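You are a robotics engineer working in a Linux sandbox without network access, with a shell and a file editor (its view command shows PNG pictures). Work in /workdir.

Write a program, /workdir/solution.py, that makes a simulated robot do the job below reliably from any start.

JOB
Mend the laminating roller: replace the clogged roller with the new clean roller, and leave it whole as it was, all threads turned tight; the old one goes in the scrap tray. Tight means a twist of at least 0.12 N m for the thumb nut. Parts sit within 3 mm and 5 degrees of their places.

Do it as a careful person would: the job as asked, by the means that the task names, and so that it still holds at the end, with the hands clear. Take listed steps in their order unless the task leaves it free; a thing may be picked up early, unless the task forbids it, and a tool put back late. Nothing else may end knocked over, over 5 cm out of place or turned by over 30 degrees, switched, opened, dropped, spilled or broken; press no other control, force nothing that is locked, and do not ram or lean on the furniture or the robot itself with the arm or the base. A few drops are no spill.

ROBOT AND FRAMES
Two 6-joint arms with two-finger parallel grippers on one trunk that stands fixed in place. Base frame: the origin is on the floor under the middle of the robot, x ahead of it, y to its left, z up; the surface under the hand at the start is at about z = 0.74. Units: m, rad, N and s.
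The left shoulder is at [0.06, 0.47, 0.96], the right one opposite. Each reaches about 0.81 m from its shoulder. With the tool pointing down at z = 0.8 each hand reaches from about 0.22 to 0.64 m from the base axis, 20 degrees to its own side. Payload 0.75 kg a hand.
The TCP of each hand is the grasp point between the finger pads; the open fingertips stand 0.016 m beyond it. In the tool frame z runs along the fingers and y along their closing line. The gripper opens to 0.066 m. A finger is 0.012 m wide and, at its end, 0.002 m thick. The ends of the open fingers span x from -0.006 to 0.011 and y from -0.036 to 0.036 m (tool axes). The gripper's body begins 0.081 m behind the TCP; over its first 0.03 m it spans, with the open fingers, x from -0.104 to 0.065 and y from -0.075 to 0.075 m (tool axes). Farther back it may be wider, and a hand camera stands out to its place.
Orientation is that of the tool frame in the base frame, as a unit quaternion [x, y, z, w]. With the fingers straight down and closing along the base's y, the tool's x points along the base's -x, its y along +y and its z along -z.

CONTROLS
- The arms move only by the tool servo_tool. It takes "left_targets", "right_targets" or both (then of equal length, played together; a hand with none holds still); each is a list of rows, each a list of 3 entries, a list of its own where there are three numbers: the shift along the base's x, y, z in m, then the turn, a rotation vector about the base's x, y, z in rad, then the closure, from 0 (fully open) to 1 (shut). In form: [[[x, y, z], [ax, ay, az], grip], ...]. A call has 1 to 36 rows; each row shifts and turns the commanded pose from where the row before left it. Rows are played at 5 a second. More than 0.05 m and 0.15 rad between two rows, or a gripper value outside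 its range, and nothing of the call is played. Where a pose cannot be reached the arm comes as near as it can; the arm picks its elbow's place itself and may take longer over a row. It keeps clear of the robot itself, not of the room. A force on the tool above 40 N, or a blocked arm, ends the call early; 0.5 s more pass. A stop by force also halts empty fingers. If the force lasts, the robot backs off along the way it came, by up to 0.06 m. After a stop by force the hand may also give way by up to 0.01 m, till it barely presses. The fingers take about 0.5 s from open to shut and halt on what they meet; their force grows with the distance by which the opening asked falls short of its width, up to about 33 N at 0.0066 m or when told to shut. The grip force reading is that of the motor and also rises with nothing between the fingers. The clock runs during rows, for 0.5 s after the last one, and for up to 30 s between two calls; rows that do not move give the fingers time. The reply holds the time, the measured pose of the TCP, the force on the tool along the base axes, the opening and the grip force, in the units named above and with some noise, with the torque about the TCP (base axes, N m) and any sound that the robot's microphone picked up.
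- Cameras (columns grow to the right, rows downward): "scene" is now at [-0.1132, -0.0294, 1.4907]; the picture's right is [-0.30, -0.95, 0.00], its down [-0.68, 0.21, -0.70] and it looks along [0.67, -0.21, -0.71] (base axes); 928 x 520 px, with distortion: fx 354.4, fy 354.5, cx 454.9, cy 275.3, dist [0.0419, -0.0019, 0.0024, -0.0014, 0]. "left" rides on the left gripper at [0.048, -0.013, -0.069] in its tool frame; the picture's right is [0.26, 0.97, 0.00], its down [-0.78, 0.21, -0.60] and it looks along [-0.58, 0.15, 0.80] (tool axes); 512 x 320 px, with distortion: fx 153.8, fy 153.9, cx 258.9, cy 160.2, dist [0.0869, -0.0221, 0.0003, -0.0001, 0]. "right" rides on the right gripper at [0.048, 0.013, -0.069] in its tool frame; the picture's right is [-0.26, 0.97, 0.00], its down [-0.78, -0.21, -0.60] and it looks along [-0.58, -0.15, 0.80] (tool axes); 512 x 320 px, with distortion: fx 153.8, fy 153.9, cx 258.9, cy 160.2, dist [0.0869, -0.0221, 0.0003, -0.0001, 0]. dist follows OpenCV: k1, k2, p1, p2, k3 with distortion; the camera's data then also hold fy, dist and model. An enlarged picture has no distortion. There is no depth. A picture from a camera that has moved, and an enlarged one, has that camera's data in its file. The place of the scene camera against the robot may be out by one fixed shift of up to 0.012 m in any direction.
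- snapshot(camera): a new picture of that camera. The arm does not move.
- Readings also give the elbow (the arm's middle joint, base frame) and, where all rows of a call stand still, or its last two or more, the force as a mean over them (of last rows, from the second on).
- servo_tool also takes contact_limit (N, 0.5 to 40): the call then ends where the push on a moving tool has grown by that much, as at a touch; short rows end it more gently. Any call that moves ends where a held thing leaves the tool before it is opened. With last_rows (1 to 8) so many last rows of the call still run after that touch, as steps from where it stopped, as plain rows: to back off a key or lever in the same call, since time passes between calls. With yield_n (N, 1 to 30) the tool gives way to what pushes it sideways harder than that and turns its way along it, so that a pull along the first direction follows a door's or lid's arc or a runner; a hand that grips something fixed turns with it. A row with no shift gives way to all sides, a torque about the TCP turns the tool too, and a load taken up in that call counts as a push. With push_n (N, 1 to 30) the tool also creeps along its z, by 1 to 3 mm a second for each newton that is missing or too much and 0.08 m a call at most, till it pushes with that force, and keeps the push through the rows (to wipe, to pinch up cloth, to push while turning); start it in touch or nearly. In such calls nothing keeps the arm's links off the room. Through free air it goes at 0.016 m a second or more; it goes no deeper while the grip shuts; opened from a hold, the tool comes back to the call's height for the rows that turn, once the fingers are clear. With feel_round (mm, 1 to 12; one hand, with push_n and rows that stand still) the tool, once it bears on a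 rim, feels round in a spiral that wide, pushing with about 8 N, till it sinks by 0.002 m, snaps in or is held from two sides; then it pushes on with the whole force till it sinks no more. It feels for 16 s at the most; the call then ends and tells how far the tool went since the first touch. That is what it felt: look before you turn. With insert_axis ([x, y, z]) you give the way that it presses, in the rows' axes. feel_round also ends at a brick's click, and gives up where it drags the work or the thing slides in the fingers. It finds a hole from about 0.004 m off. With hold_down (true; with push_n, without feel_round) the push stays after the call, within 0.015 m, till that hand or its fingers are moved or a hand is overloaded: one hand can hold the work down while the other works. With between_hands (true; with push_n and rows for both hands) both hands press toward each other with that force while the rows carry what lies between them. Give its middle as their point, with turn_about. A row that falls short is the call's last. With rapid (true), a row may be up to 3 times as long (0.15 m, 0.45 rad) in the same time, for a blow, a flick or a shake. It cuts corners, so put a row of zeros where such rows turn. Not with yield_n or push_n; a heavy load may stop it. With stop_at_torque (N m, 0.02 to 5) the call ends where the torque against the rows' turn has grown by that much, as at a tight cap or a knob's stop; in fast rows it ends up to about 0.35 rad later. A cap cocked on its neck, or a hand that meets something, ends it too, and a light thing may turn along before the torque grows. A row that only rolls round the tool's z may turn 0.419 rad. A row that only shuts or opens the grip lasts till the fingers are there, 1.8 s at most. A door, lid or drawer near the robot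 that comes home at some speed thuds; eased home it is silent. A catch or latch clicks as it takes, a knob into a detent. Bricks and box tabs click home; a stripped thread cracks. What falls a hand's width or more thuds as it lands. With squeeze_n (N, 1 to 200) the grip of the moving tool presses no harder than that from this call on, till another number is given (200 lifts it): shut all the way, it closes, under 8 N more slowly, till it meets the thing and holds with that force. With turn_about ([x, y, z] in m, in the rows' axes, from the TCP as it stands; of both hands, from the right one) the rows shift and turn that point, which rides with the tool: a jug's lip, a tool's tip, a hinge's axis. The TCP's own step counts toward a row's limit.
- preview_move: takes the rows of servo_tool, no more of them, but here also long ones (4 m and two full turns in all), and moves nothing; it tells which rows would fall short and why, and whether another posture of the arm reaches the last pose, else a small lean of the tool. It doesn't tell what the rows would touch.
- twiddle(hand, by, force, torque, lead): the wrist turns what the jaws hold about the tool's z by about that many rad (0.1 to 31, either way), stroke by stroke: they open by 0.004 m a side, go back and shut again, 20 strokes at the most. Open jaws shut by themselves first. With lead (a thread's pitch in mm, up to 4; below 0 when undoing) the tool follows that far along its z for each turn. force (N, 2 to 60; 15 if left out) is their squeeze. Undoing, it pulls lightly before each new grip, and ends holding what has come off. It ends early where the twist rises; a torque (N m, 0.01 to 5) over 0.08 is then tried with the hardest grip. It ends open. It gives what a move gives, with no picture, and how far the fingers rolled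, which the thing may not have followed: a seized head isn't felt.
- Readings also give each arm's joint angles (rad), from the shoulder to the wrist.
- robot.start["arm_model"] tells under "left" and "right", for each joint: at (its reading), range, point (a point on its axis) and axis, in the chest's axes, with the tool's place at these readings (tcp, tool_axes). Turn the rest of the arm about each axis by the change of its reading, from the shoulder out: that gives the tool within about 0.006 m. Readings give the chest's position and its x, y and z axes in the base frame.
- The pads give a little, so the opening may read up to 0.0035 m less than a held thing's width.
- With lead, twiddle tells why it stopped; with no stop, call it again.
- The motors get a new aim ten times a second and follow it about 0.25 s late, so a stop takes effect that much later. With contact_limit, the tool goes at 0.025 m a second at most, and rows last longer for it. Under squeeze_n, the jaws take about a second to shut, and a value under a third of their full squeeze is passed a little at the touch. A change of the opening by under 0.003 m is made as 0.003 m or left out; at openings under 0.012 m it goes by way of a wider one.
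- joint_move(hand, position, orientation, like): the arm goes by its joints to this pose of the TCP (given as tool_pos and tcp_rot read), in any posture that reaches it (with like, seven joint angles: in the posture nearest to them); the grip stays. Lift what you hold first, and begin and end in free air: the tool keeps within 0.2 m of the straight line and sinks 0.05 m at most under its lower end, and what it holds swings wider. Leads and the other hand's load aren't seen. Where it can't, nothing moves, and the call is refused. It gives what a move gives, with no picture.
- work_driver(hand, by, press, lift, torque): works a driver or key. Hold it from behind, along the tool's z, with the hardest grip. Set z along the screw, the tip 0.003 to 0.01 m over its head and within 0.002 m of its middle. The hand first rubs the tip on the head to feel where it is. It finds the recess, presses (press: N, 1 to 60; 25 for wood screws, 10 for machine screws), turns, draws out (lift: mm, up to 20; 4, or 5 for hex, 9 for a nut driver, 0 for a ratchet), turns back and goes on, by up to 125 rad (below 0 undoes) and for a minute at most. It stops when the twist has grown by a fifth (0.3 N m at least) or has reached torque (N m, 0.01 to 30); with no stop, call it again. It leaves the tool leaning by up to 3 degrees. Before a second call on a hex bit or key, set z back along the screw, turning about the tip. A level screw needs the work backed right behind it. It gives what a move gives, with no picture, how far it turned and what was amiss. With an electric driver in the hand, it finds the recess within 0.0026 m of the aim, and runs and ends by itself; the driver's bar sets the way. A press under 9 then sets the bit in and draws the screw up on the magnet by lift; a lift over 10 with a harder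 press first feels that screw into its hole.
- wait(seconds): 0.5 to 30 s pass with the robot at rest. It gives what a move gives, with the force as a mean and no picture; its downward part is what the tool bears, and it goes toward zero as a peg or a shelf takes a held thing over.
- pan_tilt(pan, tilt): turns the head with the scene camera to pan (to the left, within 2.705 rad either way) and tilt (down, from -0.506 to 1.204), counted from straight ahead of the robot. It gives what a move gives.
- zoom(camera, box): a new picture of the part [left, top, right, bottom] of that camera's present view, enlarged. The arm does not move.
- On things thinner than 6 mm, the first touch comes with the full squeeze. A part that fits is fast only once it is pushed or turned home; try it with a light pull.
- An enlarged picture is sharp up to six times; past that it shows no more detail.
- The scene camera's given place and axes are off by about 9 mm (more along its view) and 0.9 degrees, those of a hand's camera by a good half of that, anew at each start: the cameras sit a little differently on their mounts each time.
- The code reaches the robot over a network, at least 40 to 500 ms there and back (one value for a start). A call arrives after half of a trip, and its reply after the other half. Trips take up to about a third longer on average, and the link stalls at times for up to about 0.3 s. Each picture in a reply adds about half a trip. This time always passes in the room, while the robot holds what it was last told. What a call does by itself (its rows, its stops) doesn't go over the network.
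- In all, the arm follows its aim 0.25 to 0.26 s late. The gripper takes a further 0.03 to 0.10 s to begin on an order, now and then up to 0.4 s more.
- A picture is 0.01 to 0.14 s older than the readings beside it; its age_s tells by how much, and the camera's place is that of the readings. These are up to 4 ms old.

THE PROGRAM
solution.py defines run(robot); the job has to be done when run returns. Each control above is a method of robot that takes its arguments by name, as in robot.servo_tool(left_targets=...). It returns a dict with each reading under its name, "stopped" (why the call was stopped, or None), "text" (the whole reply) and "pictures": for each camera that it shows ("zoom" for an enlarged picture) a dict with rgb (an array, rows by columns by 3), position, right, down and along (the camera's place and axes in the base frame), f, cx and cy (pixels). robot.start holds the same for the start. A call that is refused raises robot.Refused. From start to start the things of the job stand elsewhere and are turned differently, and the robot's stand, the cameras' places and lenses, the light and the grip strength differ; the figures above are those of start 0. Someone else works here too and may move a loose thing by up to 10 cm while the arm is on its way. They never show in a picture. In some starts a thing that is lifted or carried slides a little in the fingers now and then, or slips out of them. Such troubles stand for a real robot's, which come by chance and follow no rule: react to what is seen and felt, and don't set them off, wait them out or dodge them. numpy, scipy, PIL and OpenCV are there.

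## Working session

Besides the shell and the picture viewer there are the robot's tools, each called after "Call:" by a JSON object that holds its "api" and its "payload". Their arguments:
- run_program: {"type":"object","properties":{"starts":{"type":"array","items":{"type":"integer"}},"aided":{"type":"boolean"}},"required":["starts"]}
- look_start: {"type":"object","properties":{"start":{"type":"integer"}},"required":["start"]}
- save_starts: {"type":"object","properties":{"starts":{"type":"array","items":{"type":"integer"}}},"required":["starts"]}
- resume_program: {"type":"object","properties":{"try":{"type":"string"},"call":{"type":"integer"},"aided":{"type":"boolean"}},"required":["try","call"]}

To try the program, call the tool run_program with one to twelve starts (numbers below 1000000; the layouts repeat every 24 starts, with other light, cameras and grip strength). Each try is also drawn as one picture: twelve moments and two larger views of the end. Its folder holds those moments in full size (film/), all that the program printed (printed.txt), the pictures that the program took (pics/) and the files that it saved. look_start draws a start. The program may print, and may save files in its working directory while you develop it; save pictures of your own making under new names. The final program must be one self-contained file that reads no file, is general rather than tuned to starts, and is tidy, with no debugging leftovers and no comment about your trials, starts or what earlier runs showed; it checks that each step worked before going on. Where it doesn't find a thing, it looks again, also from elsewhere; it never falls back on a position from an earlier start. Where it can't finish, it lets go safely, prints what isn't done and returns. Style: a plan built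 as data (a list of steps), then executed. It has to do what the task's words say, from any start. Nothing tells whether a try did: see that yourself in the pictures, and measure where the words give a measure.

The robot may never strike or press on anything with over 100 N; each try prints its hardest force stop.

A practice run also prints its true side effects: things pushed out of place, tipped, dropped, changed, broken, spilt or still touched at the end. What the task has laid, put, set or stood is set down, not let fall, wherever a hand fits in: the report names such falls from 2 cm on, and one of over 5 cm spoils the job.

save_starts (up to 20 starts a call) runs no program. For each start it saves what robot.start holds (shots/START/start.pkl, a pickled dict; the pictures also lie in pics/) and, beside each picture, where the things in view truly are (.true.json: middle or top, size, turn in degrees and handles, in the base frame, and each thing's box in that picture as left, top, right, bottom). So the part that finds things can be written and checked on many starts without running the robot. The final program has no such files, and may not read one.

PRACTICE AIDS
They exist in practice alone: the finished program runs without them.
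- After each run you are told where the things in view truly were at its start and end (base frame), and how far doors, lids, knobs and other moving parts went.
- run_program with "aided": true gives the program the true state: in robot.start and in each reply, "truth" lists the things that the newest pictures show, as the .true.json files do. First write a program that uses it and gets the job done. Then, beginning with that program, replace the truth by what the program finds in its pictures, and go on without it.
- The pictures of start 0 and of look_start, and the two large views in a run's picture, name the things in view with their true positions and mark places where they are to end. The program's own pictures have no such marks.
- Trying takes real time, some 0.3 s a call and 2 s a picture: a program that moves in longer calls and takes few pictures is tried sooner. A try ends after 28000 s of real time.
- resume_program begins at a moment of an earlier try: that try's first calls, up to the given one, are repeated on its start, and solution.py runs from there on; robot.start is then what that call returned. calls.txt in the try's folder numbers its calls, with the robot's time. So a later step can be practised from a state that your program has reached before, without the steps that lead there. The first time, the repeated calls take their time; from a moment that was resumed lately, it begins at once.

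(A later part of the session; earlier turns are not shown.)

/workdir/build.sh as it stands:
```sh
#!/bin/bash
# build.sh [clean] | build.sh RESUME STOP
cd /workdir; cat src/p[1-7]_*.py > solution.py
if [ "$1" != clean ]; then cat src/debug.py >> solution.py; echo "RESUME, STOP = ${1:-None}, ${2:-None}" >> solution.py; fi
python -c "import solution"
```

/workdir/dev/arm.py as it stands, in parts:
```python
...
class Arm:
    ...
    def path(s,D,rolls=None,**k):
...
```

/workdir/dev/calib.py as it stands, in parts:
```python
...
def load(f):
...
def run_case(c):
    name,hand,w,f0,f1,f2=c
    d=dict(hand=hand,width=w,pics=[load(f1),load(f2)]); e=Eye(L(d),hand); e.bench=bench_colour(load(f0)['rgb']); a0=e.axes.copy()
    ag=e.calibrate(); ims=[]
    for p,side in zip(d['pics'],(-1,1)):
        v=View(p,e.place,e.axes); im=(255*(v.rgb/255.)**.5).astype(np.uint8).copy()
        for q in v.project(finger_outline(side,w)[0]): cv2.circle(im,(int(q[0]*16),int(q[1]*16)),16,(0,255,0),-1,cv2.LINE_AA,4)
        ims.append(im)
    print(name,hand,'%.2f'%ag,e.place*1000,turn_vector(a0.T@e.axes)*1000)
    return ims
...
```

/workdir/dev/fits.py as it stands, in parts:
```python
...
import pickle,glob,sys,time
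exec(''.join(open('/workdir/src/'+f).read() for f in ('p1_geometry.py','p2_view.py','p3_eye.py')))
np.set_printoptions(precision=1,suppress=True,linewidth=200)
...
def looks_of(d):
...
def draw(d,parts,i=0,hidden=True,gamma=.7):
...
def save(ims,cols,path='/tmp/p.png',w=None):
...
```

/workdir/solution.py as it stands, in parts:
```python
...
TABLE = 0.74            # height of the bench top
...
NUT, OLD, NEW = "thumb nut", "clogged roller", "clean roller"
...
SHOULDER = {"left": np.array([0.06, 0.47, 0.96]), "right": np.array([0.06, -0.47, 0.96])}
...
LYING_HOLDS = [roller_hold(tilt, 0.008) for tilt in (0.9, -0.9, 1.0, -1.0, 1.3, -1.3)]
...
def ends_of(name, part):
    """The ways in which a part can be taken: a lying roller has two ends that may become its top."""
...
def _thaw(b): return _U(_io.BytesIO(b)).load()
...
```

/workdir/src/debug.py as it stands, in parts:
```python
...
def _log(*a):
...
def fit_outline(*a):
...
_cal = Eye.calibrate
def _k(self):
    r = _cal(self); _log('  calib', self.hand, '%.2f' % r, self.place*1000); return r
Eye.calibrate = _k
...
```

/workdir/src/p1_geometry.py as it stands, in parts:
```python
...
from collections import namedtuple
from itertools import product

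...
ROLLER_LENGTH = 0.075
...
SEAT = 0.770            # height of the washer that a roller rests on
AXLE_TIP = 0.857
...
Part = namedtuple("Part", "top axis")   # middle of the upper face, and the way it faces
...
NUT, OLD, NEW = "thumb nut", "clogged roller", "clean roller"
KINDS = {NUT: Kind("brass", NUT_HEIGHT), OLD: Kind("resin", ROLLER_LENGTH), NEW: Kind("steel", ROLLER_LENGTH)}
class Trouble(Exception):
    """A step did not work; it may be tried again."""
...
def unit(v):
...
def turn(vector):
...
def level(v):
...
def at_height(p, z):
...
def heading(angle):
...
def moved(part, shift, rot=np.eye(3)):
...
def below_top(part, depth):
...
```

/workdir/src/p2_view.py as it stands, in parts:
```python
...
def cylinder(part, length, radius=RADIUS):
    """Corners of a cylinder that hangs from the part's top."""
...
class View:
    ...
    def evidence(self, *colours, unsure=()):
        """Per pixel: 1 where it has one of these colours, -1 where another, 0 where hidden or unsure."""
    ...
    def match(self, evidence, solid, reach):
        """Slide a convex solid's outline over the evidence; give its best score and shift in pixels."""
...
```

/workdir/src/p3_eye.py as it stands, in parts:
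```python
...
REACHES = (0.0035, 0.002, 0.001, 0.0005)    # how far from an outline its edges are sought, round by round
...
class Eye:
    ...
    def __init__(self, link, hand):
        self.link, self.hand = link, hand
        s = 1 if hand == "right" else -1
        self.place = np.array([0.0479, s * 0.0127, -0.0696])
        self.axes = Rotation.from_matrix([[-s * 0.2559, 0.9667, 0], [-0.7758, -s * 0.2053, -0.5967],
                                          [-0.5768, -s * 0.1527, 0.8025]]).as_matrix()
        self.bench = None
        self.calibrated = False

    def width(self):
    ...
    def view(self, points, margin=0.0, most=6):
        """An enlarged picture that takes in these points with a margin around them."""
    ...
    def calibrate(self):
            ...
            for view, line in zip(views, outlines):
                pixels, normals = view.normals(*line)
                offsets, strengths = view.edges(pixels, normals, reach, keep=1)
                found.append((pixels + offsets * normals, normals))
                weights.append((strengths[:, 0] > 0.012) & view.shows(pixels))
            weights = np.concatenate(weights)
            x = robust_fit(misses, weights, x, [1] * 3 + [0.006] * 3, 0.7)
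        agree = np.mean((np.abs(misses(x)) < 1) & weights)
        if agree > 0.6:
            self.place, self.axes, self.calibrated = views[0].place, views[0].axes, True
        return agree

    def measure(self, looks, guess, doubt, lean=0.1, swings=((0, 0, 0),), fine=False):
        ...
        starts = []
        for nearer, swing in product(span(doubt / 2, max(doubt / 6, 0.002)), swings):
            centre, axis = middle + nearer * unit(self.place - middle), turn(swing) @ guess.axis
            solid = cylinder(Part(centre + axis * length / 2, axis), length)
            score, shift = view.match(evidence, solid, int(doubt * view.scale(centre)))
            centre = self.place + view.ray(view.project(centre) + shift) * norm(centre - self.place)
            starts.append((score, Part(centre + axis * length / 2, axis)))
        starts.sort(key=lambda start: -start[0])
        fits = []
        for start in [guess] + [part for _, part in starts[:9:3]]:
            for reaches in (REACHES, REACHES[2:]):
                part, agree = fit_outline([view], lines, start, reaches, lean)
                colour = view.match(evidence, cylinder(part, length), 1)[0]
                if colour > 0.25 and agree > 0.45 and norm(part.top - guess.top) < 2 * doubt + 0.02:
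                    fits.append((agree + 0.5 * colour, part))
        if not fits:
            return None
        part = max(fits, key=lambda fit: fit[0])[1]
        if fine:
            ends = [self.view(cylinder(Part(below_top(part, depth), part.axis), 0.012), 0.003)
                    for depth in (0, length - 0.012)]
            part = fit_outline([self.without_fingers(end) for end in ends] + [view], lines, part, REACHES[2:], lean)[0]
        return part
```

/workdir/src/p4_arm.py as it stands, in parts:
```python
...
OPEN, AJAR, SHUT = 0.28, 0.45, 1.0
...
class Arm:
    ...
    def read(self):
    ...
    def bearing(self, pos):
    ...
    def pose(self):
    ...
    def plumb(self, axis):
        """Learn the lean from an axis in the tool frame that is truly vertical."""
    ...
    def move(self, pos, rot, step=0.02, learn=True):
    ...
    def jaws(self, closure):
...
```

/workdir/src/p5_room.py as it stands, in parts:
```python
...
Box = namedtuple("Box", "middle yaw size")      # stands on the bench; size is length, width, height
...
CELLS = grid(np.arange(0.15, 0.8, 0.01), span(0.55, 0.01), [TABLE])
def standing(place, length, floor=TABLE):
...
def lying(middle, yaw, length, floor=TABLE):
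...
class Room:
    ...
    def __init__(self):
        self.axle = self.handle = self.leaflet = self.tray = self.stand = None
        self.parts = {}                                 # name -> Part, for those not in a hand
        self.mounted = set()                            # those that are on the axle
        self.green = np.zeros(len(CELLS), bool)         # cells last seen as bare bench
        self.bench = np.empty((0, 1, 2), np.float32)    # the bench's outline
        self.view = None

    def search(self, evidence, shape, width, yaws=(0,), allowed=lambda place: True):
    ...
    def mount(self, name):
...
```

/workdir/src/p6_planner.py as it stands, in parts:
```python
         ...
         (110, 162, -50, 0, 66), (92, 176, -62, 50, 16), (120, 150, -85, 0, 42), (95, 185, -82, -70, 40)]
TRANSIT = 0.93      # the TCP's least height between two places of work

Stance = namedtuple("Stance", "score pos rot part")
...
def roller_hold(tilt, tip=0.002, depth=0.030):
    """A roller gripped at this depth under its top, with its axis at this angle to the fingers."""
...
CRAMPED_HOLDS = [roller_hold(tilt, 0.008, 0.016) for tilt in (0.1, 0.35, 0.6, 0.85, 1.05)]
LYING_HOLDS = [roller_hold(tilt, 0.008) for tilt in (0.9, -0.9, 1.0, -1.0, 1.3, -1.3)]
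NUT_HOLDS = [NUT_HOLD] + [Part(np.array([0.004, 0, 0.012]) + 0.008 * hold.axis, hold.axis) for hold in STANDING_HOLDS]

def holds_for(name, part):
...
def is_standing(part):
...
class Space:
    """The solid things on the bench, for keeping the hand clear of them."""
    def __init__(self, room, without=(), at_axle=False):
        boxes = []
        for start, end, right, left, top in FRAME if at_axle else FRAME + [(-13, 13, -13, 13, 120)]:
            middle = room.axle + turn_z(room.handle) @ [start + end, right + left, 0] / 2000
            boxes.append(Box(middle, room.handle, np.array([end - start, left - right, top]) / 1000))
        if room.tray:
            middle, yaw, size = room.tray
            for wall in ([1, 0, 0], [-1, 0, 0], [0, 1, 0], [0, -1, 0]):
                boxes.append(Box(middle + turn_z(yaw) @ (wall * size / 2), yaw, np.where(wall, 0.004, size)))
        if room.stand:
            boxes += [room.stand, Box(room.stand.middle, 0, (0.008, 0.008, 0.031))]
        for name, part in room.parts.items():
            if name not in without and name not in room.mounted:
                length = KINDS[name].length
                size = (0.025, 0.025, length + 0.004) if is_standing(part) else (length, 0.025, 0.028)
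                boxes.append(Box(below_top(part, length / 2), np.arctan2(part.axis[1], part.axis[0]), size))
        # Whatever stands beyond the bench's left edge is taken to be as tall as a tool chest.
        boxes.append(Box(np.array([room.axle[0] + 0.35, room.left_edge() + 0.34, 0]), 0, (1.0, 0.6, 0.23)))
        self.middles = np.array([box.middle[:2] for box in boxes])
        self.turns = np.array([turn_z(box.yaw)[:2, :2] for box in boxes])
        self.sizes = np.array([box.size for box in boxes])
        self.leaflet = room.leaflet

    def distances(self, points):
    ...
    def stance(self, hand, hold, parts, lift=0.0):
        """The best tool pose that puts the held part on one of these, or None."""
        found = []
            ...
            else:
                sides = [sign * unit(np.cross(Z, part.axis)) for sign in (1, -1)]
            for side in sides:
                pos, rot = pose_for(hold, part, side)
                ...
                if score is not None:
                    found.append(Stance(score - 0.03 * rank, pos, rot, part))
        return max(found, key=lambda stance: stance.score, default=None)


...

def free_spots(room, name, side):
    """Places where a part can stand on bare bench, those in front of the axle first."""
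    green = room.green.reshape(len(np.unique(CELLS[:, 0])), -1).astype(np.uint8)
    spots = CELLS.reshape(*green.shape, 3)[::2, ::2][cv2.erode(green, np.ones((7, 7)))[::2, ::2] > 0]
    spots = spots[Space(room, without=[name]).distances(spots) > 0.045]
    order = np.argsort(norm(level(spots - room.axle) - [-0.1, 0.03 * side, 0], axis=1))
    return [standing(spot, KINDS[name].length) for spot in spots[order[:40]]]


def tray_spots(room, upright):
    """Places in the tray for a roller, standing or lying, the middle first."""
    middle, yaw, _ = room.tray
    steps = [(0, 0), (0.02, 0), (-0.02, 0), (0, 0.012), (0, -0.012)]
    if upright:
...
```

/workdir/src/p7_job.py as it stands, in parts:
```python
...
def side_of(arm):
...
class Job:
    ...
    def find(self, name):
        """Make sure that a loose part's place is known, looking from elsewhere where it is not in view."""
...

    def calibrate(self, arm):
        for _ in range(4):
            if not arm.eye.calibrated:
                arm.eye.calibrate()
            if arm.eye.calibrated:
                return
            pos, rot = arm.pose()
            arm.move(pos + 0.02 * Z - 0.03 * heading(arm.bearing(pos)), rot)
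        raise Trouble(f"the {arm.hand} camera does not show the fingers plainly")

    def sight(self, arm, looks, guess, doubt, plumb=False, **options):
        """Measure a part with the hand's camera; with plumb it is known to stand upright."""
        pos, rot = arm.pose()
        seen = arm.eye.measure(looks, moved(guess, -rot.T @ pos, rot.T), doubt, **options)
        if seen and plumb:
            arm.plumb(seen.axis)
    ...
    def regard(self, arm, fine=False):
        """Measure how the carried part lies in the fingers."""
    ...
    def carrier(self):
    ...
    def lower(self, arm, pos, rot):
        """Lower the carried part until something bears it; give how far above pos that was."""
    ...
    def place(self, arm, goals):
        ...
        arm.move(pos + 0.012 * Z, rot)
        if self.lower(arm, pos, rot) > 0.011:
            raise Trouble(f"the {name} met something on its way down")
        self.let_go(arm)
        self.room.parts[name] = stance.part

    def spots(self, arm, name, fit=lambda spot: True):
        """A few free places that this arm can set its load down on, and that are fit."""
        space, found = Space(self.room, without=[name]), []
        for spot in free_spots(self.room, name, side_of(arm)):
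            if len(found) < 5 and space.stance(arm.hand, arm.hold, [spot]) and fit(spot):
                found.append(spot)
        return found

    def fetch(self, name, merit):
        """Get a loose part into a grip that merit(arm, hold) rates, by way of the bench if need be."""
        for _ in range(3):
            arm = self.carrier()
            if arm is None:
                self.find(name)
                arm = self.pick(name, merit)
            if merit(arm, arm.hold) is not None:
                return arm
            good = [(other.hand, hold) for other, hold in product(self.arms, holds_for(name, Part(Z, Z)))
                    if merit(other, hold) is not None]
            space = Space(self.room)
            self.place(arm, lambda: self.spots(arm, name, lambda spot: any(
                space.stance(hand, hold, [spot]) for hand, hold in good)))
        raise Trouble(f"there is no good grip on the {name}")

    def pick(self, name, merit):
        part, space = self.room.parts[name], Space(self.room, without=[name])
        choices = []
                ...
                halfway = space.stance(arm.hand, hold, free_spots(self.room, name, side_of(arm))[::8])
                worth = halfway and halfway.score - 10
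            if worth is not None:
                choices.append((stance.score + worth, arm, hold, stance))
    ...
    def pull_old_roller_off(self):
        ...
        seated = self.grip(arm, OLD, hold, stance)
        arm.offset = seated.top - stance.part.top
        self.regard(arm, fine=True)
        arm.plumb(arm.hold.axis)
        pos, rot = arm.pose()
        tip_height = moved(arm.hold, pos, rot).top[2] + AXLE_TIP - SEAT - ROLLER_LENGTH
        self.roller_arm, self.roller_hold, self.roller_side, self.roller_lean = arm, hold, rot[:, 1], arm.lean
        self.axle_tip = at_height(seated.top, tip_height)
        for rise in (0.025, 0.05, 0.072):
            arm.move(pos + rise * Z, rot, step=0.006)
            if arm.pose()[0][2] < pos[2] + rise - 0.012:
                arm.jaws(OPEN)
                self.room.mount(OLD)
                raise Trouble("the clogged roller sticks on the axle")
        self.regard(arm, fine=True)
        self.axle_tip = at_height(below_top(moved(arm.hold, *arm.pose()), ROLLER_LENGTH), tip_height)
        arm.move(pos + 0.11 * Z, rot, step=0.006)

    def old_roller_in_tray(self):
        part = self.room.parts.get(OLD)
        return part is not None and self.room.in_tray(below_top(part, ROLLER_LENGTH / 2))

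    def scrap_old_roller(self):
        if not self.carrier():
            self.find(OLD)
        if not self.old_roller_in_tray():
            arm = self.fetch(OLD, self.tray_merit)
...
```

View /tmp/p.png

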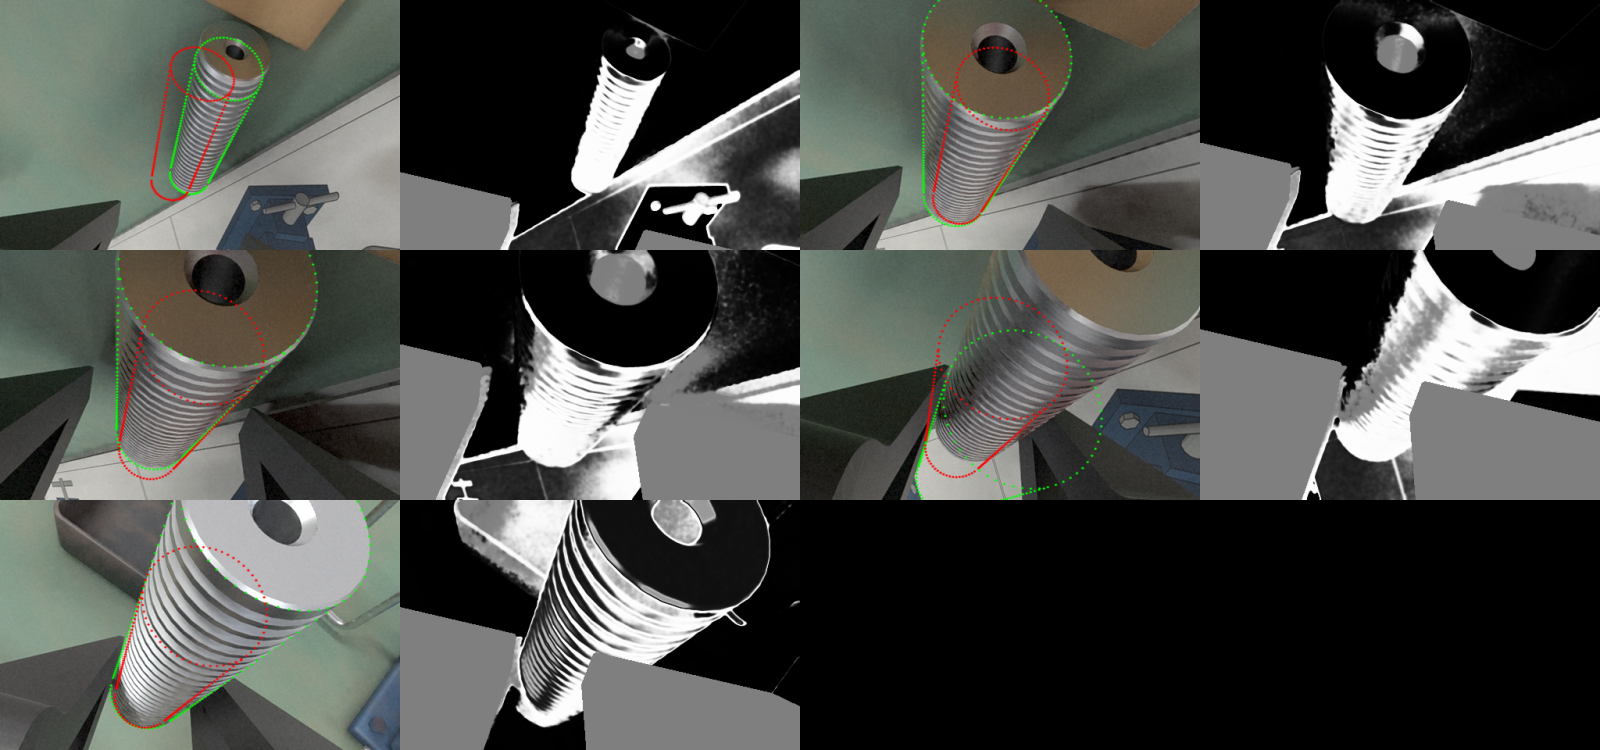

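```bash
cd /workdir; cat > /tmp/a.py <<'EOF'
exec(open('/workdir/dev/fits.py').read())
from collections import defaultdict
S=defaultdict(list); ims=[]
for f in sorted(glob.glob('/workdir/runs/02[56]*/fit*.pkl')):
    d=pickle.load(open(f,'rb')); im,v=draw(d,[d['r']],hidden=False); lk=looks_of(d)
    g=Part(*(d['r'] or d['guess'])); ev=v.evidence(*lk.colours,unsure=('tray','other'))
    p,a=fit_outline([v],lk.lines,g,REACHES[2:],.1); c=v.match(ev,cylinder(p,lk.length),1)[0]
    S[lk.colours,d['r'] is None].append((a,c))
    if d['r'] is not None and (a<.66 or c<.3): print(f[14:],lk.colours,'%.2f %.2f'%(a,c)); ims.append(im)
np.set_printoptions(precision=2)
for k,v in S.items(): print(k,len(v),np.percentile(v,[0,10,50,100],axis=0).T.tolist().__repr__()[:0],np.percentile(v,[0,10,50,100],axis=0).T)
save(ims[:24],6,w=280)
EOF
python /tmp/a.py
```

```text
025_start1/fit027.pkl ('steel',) 0.79 0.27
026_start48/fit020.pkl ('resin',) 1.00 0.27
026_start48/fit029.pkl ('steel',) 0.80 0.26
026_start48/fit034.pkl ('steel',) 0.80 0.26
026_start48/fit039.pkl ('steel',) 0.82 0.26
026_start48/fit040.pkl ('steel',) 0.82 0.25
026_start56/fit032.pkl ('steel',) 0.94 0.26
026_start57/fit029.pkl ('steel',) 0.50 0.39
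026_start57/fit030.pkl ('steel',) 0.54 0.33
026_start57/fit031.pkl ('steel',) 0.62 0.40
026_start57/fit032.pkl ('steel',) 0.47 0.30
026_start57/fit033.pkl ('steel',) 0.52 0.34
026_start57/fit034.pkl ('steel',) 0.49 0.32
026_start57/fit035.pkl ('steel',) 0.48 0.35
026_start57/fit036.pkl ('steel',) 0.53 0.32
026_start57/fit037.pkl ('steel',) 0.52 0.33
026_start57/fit038.pkl ('steel',) 0.57 0.30
026_start57/fit039.pkl ('steel',) 0.54 0.30
026_start57/fit040.pkl ('steel',) 0.53 0.25
026_start57/fit041.pkl ('steel',) 0.52 0.36
026_start57/fit042.pkl ('steel',) 0.55 0.33
026_start63/fit006.pkl ('brass',) 0.63 0.85
026_start63/fit010.pkl ('brass',) 0.65 0.87
026_start66/fit024.pkl ('steel',) 0.86 0.28
(('brass', 'resin'), False) 21  [[0.84 0.84 0.9  0.94]
 [0.85 0.89 0.94 0.95]]
(('brass',), False) 161  [[0.63 0.74 0.85 1.  ]
 [0.56 0.7  0.85 0.93]]
(('resin',), False) 46  [[0.89 0.93 0.96 1.  ]
 [0.27 0.41 0.59 0.81]]
(('steel',), False) 66  [[0.47 0.53 0.92 1.  ]
 [0.25 0.28 0.42 0.79]]
(('brass',), True) 1  [[ 0.   0.   0.   0. ]
 [-0.3 -0.3 -0.3 -0.3]]
(('steel',), True) 32  [[0.76 0.78 0.83 0.97]
 [0.17 0.18 0.2  0.24]]
```

View /tmp/p.png

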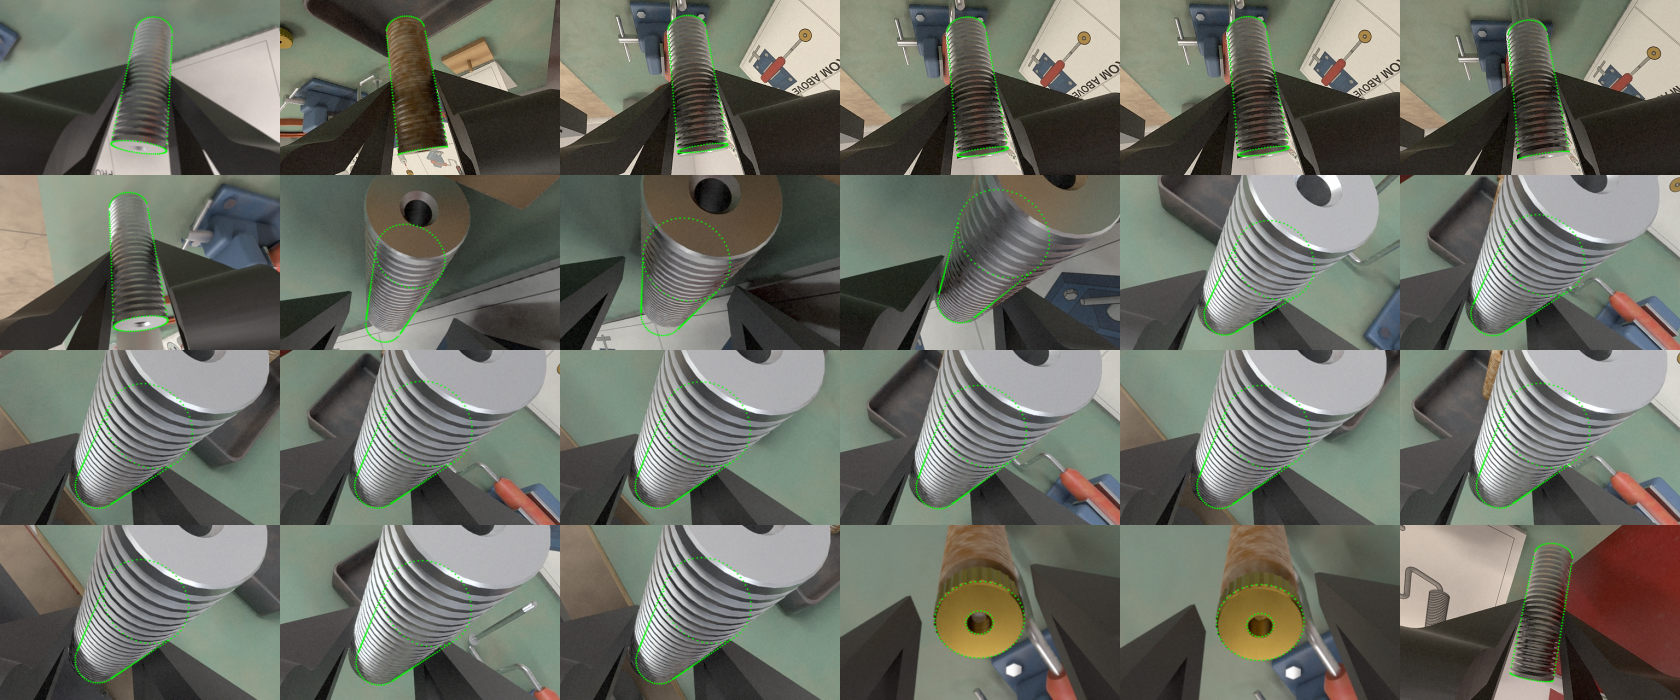

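```bash
cd /workdir; cat > dev/ed.py <<'EOF'
def edit(name, *pairs):
    p='/workdir/src/'+name; s=open(p).read()
    for old,new in pairs:
        if isinstance(old,tuple):
            a=s.index(old[0]); b=s.index(old[1],a+1) if old[1] else len(s); s=s[:a]+new+s[b:]
        else:
            assert s.count(old)==1,(s.count(old),old); s=s.replace(old,new)
    open(p,'w').write(s)
EOF
python - <<'EOF'
exec(open('/workdir/dev/ed.py').read())
edit('p3_eye.py',
 ("        self.calibrated = False\n","        self.trust = 0.0        # the share of the fingers' outlines that the mount accounts for\n"),
 ("""        if agree > 0.6:
            self.place, self.axes, self.calibrated = views[0].place, views[0].axes, True
        return agree
""","""        if agree > max(self.trust, 0.7):
            self.place, self.axes, self.trust = views[0].place, views[0].axes, agree
"""),
 (("        fits = []\n","        if fine:"),"""        merit, part = 0.72, None
        for count, start in enumerate([guess] + [start for _, start in starts[:30:3]]):
            if count > 3 and merit > 1:
                break
            for reaches in (REACHES, REACHES[2:]):
                fit, agree = fit_outline([view], lines, start, reaches, lean)
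                colour = view.match(evidence, cylinder(fit, length), 1)[0]
                if colour > 0 and agree + 0.4 * colour > merit and norm(fit.top - guess.top) < 2 * doubt + 0.02:
                    merit, part = agree + 0.4 * colour, fit
"""),
 ("        if fine:\n","        if part and fine:\n"))
edit('p6_planner.py',
 ("LYING_HOLDS = [roller_hold(tilt, 0.008) for tilt in (0.9, -0.9, 1.0, -1.0, 1.3, -1.3)]",
  "LYING_HOLDS = [roller_hold(tilt, 0.008, 0.018) for tilt in (1.05, 1.2, 0.9)] + [roller_hold(1.5, 0.008, 0.035)]"),
 ("TRANSIT = 0.93 ","DECK = Box(np.zeros(3), 0, (0.34, 1.3, 0.095))      # the robot's own, which carries its arms\nTRANSIT = 0.93 "),
 ("        boxes = []\n","        boxes = [DECK]\n"),
 (("def free_spots","def tray_spots"),'''def free_spots(room, name, side):
    """Places where a part can stand on bare bench, those in front of the axle first."""
    green = room.green.reshape(len(np.unique(CELLS[:, 0])), -1).astype(np.uint8)
    spots = CELLS.reshape(*green.shape, 3)[::2, ::2][cv2.erode(green, np.ones((7, 7)))[::2, ::2] > 0]
    spots = spots[Space(room, without=[name]).distances(spots) > 0.045]
    for place in room.shunned:
        spots = spots[norm(level(spots - place), axis=1) > 0.04]
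    order = np.argsort(norm(level(spots - room.axle) - [-0.1, 0.03 * side, 0], axis=1))
    return [standing(spot, KINDS[name].length) for spot in spots[order[:60]]]


'''))
edit('p5_room.py',("        self.view = None\n","        self.shunned = []                               # places where setting down has failed\n        self.view = None\n"))
edit('p7_job.py',
 (("    def calibrate","    def sight"),'''    def calibrate(self, arm):
        """Set the hand's camera by its fingers, with another background behind them until they show plainly."""
        start, rot = arm.pose()
        for step in range(5):
            if arm.eye.trust > 0.82:
                break
            if step:
                arm.move(start + step * (0.025 * Z - 0.02 * heading(arm.bearing(start))), rot)
            arm.eye.calibrate()
        if norm(arm.pose()[0] - start) > 0.01:
            arm.move(start, rot)
        if not arm.eye.trust:
            raise Trouble(f"the {arm.hand} camera does not show the fingers plainly")

'''),
 ("""        if self.lower(arm, pos, rot) > 0.011:
""","""        if self.lower(arm, pos, rot) > 0.011:
            self.room.shunned.append(stance.part.top)
"""),
 (("    def spots","    def pick"),'''    def spots(self, arm, name, fit=lambda spot: True):
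        """A few free places that this arm can set its load down on: standing and fit, or else lying."""
        space, free = Space(self.room, without=[name]), free_spots(self.room, name, side_of(arm))
        found = list(islice((spot for spot in free if space.stance(arm.hand, arm.hold, [spot]) and fit(spot)), 5))
        if found or name == NUT:
            return found
        return [lying(spot.top, arm.bearing(spot.top) + np.pi + a, ROLLER_LENGTH)
                for spot, a in product(free[:12], (0, 0.5, -0.5))]

    def fetch(self, name, merit):
        """Get a loose part into a grip that merit(arm, hold) rates, by way of the bench if need be."""
        for _ in range(4):
            arm = self.carrier()
            if arm is None:
                self.find(name)
                arm = self.pick(name, merit)
            if merit(arm, arm.hold) is not None:
                return arm
            good = [(other.hand, hold) for other, hold in product(self.arms, holds_for(name, Part(Z, Z)))
                    if merit(other, hold) is not None]
            space = Space(self.room)
            self.place(arm, lambda: self.spots(arm, name, lambda spot: any(
                space.stance(hand, hold, [spot]) for hand, hold in good)))
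        raise Trouble(f"there is no good grip on the {name}")

'''),
 ("                worth = halfway and halfway.score - 10\n","                worth = halfway.score - 10 if halfway else None if is_standing(part) else -20\n"),
 (("        arm.offset = seated.top - stance.part.top\n","    def old_roller_in_tray"),'''        arm.offset = seated.top - stance.part.top
        self.regard(arm, fine=True)
        if norm(np.cross(arm.hold.top - hold.top + 0.03 * (hold.axis - arm.hold.axis), hold.axis)) > 0.0035:
            arm.eye.trust = min(arm.eye.trust, 0.75)
            self.leave_on_axle(arm, "the clogged roller is not in the middle of the fingers")
        arm.plumb(arm.hold.axis)
        pos, rot = arm.pose()
        tip_height = moved(arm.hold, pos, rot).top[2] + AXLE_TIP - SEAT - ROLLER_LENGTH
        self.roller_arm, self.roller_hold, self.roller_side, self.roller_lean = arm, hold, rot[:, 1], arm.lean
        self.axle_tip = at_height(seated.top, tip_height)
        for rise in (0.025, 0.05, 0.072, 0.09, 0.11):
            arm.move(pos + rise * Z, rot, step=0.006, learn=False)
            if arm.pose()[0][2] < pos[2] + rise - 0.014:
                arm.move(pos + 0.004 * Z, rot, step=0.006, learn=False)
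                self.leave_on_axle(arm, "the clogged roller sticks on the axle")
            if rise == 0.072:
                self.regard(arm, fine=True)
                self.axle_tip = at_height(below_top(moved(arm.hold, *arm.pose()), ROLLER_LENGTH), tip_height)

    def leave_on_axle(self, arm, reason):
        self.room.mount(arm.load)
        arm.jaws(OPEN)
        raise Trouble(reason)

'''))
edit('p1_geometry.py',("from itertools import product","from itertools import islice, product"))
edit('debug.py',("r = _cal(self); _log('  calib', self.hand, '%.2f' % r, self.place*1000); return r","_cal(self); _log('  calib', self.hand, '%.2f' % self.trust, self.place*1000)"))
EOF
sed -i 's/ag=e.calibrate();/e.calibrate(); ag=e.trust;/' dev/calib.py; ./build.sh None None; cat /tmp/tplan.py
```

```text
import json,time,sys; sys.path.insert(0,'/workdir')
from solution import *
L={0:((.425,-.13),(.496,-.131)),1:((.425,-.03),(.544,.01)),2:((.425,.07),(.485,.034),(.336,.059)),3:((.425,.07),(.493,.112),(.328,.09)),4:((.425,.07),(.381,.141),(.546,.077)),5:((.425,-.03),(.539,0)),6:((.475,-.08),(.399,-.073)),7:((.425,-.13),(.48,-.146)),8:((.525,-.13),(.504,-.181)),9:((.425,-.03),(.568,.041),(.394,.074)),10:((.425,-.08),(.514,-.145)),11:((.425,-.03),(.575,-.005)),12:((.425,.07),(.506,.054)),13:((.425,-.03),(.541,.012)),14:((.425,.07),(.516,.091)),15:((.475,-.08),(.309,-.167),(.443,.044)),16:((.425,-.08),(.297,-.064)),17:((.425,.02),(.305,-.056)),18:((.475,-.08),(.629,.111)),19:((.475,-.13),(.495,-.071)),20:((.425,.07),(.563,.256),(.543,.054)),21:((.425,.07),(.516,.1)),22:((.525,-.13),(.56,.055)),23:((.425,-.03),(.452,.106))}
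for k,v in L.items():
    r=Room(); r.axle=np.r_[v[0],0]; r.handle=-np.pi/2; r.mount(OLD); r.leaflet=(r.axle+[.2 if k in(4,20) else .185,0,TABLE],X)
    r.tray=Box(np.r_[v[2],0] if len(v)>2 else r.axle+[-.075,.12,0],np.pi/2 if k not in(4,9,20) else 0,TRAY); r.stand=Box(r.axle+[.09,.12,0],np.pi/2,STAND); r.bench=np.array([[[0,v[0][1]+.235]]])
    r.parts[NEW]=c=standing(v[1],.075) if k!=9 else lying(v[1],np.radians(31+90),.075); out=[]; t0=time.time()
    for h in SHOULDER:
        for hold in STANDING_HOLDS:
            a=Space(r,at_axle=True).stance(h,hold,[r.seat(OLD)],lift=.1)
            if not a: continue
            p=k!=9 and Space(r,[NEW]).stance(h,hold,[c]); t=Space(r).stance(h,hold,tray_spots(r,True))
            out.append((a.score+.5*sum(x.score if x else -3 for x in(p,t))-abs(hold.axis[0]+.53),'%s%.2f[%s]'%(h[0],np.arcsin(-hold.axis[0]),' '.join('%.1f'%x.score if x else '--' for x in(a,p,t)))))
    print(k,'%.1fs'%(time.time()-t0),*[o[1] for o in sorted(out)[::-1][:4]])
    if k==9:
        for h in SHOULDER:
            print(h,[(round(np.arcsin(-hold.axis[0]),2),)+tuple(s and round(s.score,1) for s in (Space(r,[NEW]).stance(h,hold,ends_of(NEW,c)),Space(r,[NEW]).stance(h,hold,[standing([.31,-.05],.075)]))) for hold in LYING_HOLDS])
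```

```bash
cd /workdir; cat > /tmp/a.py <<'EOF'
import sys,pickle,time; sys.path.insert(0,'/workdir')
import solution as S; from solution import *
job=S._thaw(pickle.load(open('runs/026_start57/step5.pkl','rb'))['job']); r=job.room; r.shunned=[]
c=r.parts[NEW]; print(c,r.leaflet,r.stand)
def rep(c):
    out=[]
    for h in SHOULDER:
        free=free_spots(r,NEW,1 if h=='left' else -1)
        for hold in LYING_HOLDS:
            a=Space(r,[NEW]).stance(h,hold,ends_of(NEW,c)); b=a and Space(r,[NEW]).stance(h,hold,free[::8])
            if a: out.append('%s%.2f:%.1f/%s'%(h[0],np.arcsin(-hold.axis[0]),a.score,b and '%.1f'%b.score))
    return out
t=time.time(); print(rep(c),time.time()-t)
rng=np.random.default_rng(0); n=0
while n<25:
    p=np.array([rng.uniform(.26,.62),rng.uniform(-.3,.18),TABLE]); yaw=rng.uniform(0,np.pi); c=lying(p,yaw,.075)
    if Space(r,[NEW]).distances(np.array([c.top,below_top(c,.037),below_top(c,.075)])).min()<.013: continue
    n+=1; print((p[:2]*1000).round(),round(yaw*57.3),*rep(c)[:5])
EOF
python /tmp/a.py
```

```text
Part(top=array([0.6, 0.1, 0.8]), axis=array([-0.5,  0.8,  0. ])) (array([ 0.6, -0. ,  0.7]), array([1. , 0.1, 0. ])) Box(middle=array([0.5, 0.1, 0.7]), yaw=np.float64(1.9780398189269068), size=array([0.1, 0.1, 0. ]))
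['l1.05:0.3/0.5', 'l0.90:-0.8/1.0'] 0.17409920692443848
[266.  90.] 164 l1.50:1.9/None
[ 569. -284.] 131 r1.50:1.6/None
[305.  22.] 117
[520. -48.] 56
[389. -26.] 58
[ 580. -191.] 112
[290. 100.] 142 l1.50:0.5/None
[ 547. -189.] 9
[332. 152.] 66
[298.   2.] 167 l1.50:1.0/None r1.50:1.2/None
[ 596. -245.] 131 r1.05:-0.0/0.8 r1.20:0.3/-1.1 r0.90:-0.2/1.1
[314. 167.] 160
[556. -70.] 42
[275.  51.] 111 l1.20:1.3/-1.1 l1.50:1.9/None r1.05:0.6/0.8 r1.20:0.8/-1.1 r0.90:-0.5/1.1
[270.  45.] 3 l1.50:1.9/None r1.50:1.9/None
[533. -54.] 167
[ 580. -192.] 22
[551. -31.] 52
[ 605. -123.] 99
[ 556. -101.] 149
[ 264. -125.] 14 r1.50:1.9/None
[ 281. -117.] 77 r1.50:0.9/None
[577. -55.] 62 r1.05:0.7/0.8 r1.20:0.5/-1.1 r0.90:-0.5/1.1
[ 570. -181.] 25
[ 448. -257.] 177 r1.05:1.7/0.8 r1.20:1.5/-1.1 r0.90:0.0/1.1
```

```bash
cd /workdir; python - <<'EOF'
exec(open('/workdir/dev/ed.py').read())
edit('p6_planner.py',
 (("LYING_HOLDS =","NUT_HOLDS ="),"""LYING_HOLDS = [roller_hold(tilt, 0.008, 0.018) for tilt in (1.05, 1.2, 0.9)]
LYING_HOLDS += [roller_hold(tilt, 0.011, depth) for tilt in (1.2, 1.4, 1.6, 1.8) for depth in (0.015, 0.037, 0.06)]
"""),
 ("""                sides = [sign * unit(np.cross(Z, part.axis)) for sign in (1, -1)]
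""","""                flat = unit(np.cross(Z, part.axis))
                sides = [turn(part.axis * a) @ flat * sign for a in (0, 0.15, -0.15, 0.28, -0.28) for sign in (1, -1)]
"""),
 ("found.append(Stance(score - 0.03 * rank, pos, rot, part))","found.append(Stance(score - 0.03 * rank - 3 * abs(side[2]), pos, rot, part))"))
EOF
./build.sh None None; python /tmp/a.py
```

```text
Part(top=array([0.6, 0.1, 0.8]), axis=array([-0.5,  0.8,  0. ])) (array([ 0.6, -0. ,  0.7]), array([1. , 0.1, 0. ])) Box(middle=array([0.5, 0.1, 0.7]), yaw=np.float64(1.9780398189269068), size=array([0.1, 0.1, 0. ]))
['l1.05:0.3/0.5', 'l0.90:-0.8/1.0'] 0.2345900535583496
[266.  90.] 164 l1.20:-0.3/-1.1 l1.20:-0.1/-0.7 l1.20:-0.1/-1.3 l1.20:1.7/None l1.40:1.2/None
[ 569. -284.] 131 r1.20:1.0/None r1.40:1.6/None r1.40:1.7/None r1.40:1.8/None r1.54:1.6/None
[305.  22.] 117 l1.20:-1.3/-1.1 l1.20:-1.1/-0.7 l1.20:0.5/None l1.40:0.2/None l1.40:-0.0/None
[520. -48.] 56 r1.34:-0.3/None
[389. -26.] 58 l1.40:-0.7/None r1.34:0.6/None
[ 580. -191.] 112 r1.20:-0.6/-1.1 r1.20:-0.6/0.8 r1.20:0.1/None r1.20:0.8/None r1.40:0.2/None
[290. 100.] 142 l1.20:-0.2/-1.3 l1.20:1.4/None l1.40:-0.1/None l1.40:0.5/None l1.40:2.0/None
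[ 547. -189.] 9 r1.40:0.4/None r1.40:0.4/None r1.40:0.6/None r1.54:0.7/None r1.54:1.3/None
[332. 152.] 66 l1.20:0.6/None l1.40:-0.2/None l1.40:1.2/None l1.54:0.2/None l1.54:-0.2/None
[298.   2.] 167 l1.40:0.3/None l1.40:0.3/None l1.40:0.3/None l1.54:1.5/None l1.54:1.4/None
[ 596. -245.] 131 r1.05:-0.0/0.8 r1.20:0.3/-1.1 r0.90:-0.2/1.1 r1.20:0.1/0.8 r1.20:1.1/None
[314. 167.] 160 l1.20:0.6/-1.3 l1.20:0.1/None l1.40:0.5/None l1.40:0.1/None l1.54:-0.9/None
[556. -70.] 42 r1.34:0.0/None r1.34:0.7/None
[275.  51.] 111 l1.20:1.3/-1.1 l1.20:1.4/-0.7 l1.20:1.7/-1.3 l1.20:2.0/None l1.40:1.7/None
[270.  45.] 3 l1.20:1.5/None l1.40:1.9/None l1.40:1.9/None l1.40:1.9/None l1.54:1.9/None
[533. -54.] 167 r1.54:-0.7/None r1.54:-0.8/None r1.34:0.3/None r1.34:-0.4/None
[ 580. -192.] 22 r1.54:0.4/None r1.34:1.1/None r1.34:2.0/None
[551. -31.] 52 r1.34:0.0/None
[ 605. -123.] 99
[ 556. -101.] 149 r1.40:0.5/None r1.54:-0.4/None r1.54:0.4/None r1.54:-0.2/None r1.34:0.5/None
[ 264. -125.] 14 l1.40:-0.9/None l1.40:-0.8/None l1.40:-0.7/None l1.54:-0.6/None l1.54:-0.5/None
[ 281. -117.] 77 l1.20:0.2/-1.3 l1.20:1.1/None l1.40:-0.2/None l1.40:-1.7/None l1.34:0.3/None
[577. -55.] 62 r1.05:0.7/0.8 r1.20:0.5/-1.1 r0.90:-0.5/1.1 r1.20:0.6/0.8 r1.20:-0.0/None
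[ 570. -181.] 25 r1.54:-1.0/None r1.54:1.1/None r1.34:0.3/None r1.34:1.9/None r1.34:1.2/None
[ 448. -257.] 177 r1.05:1.7/0.8 r1.20:1.5/-1.1 r0.90:0.0/1.1 r1.20:1.8/0.8 r1.20:-0.0/None
```

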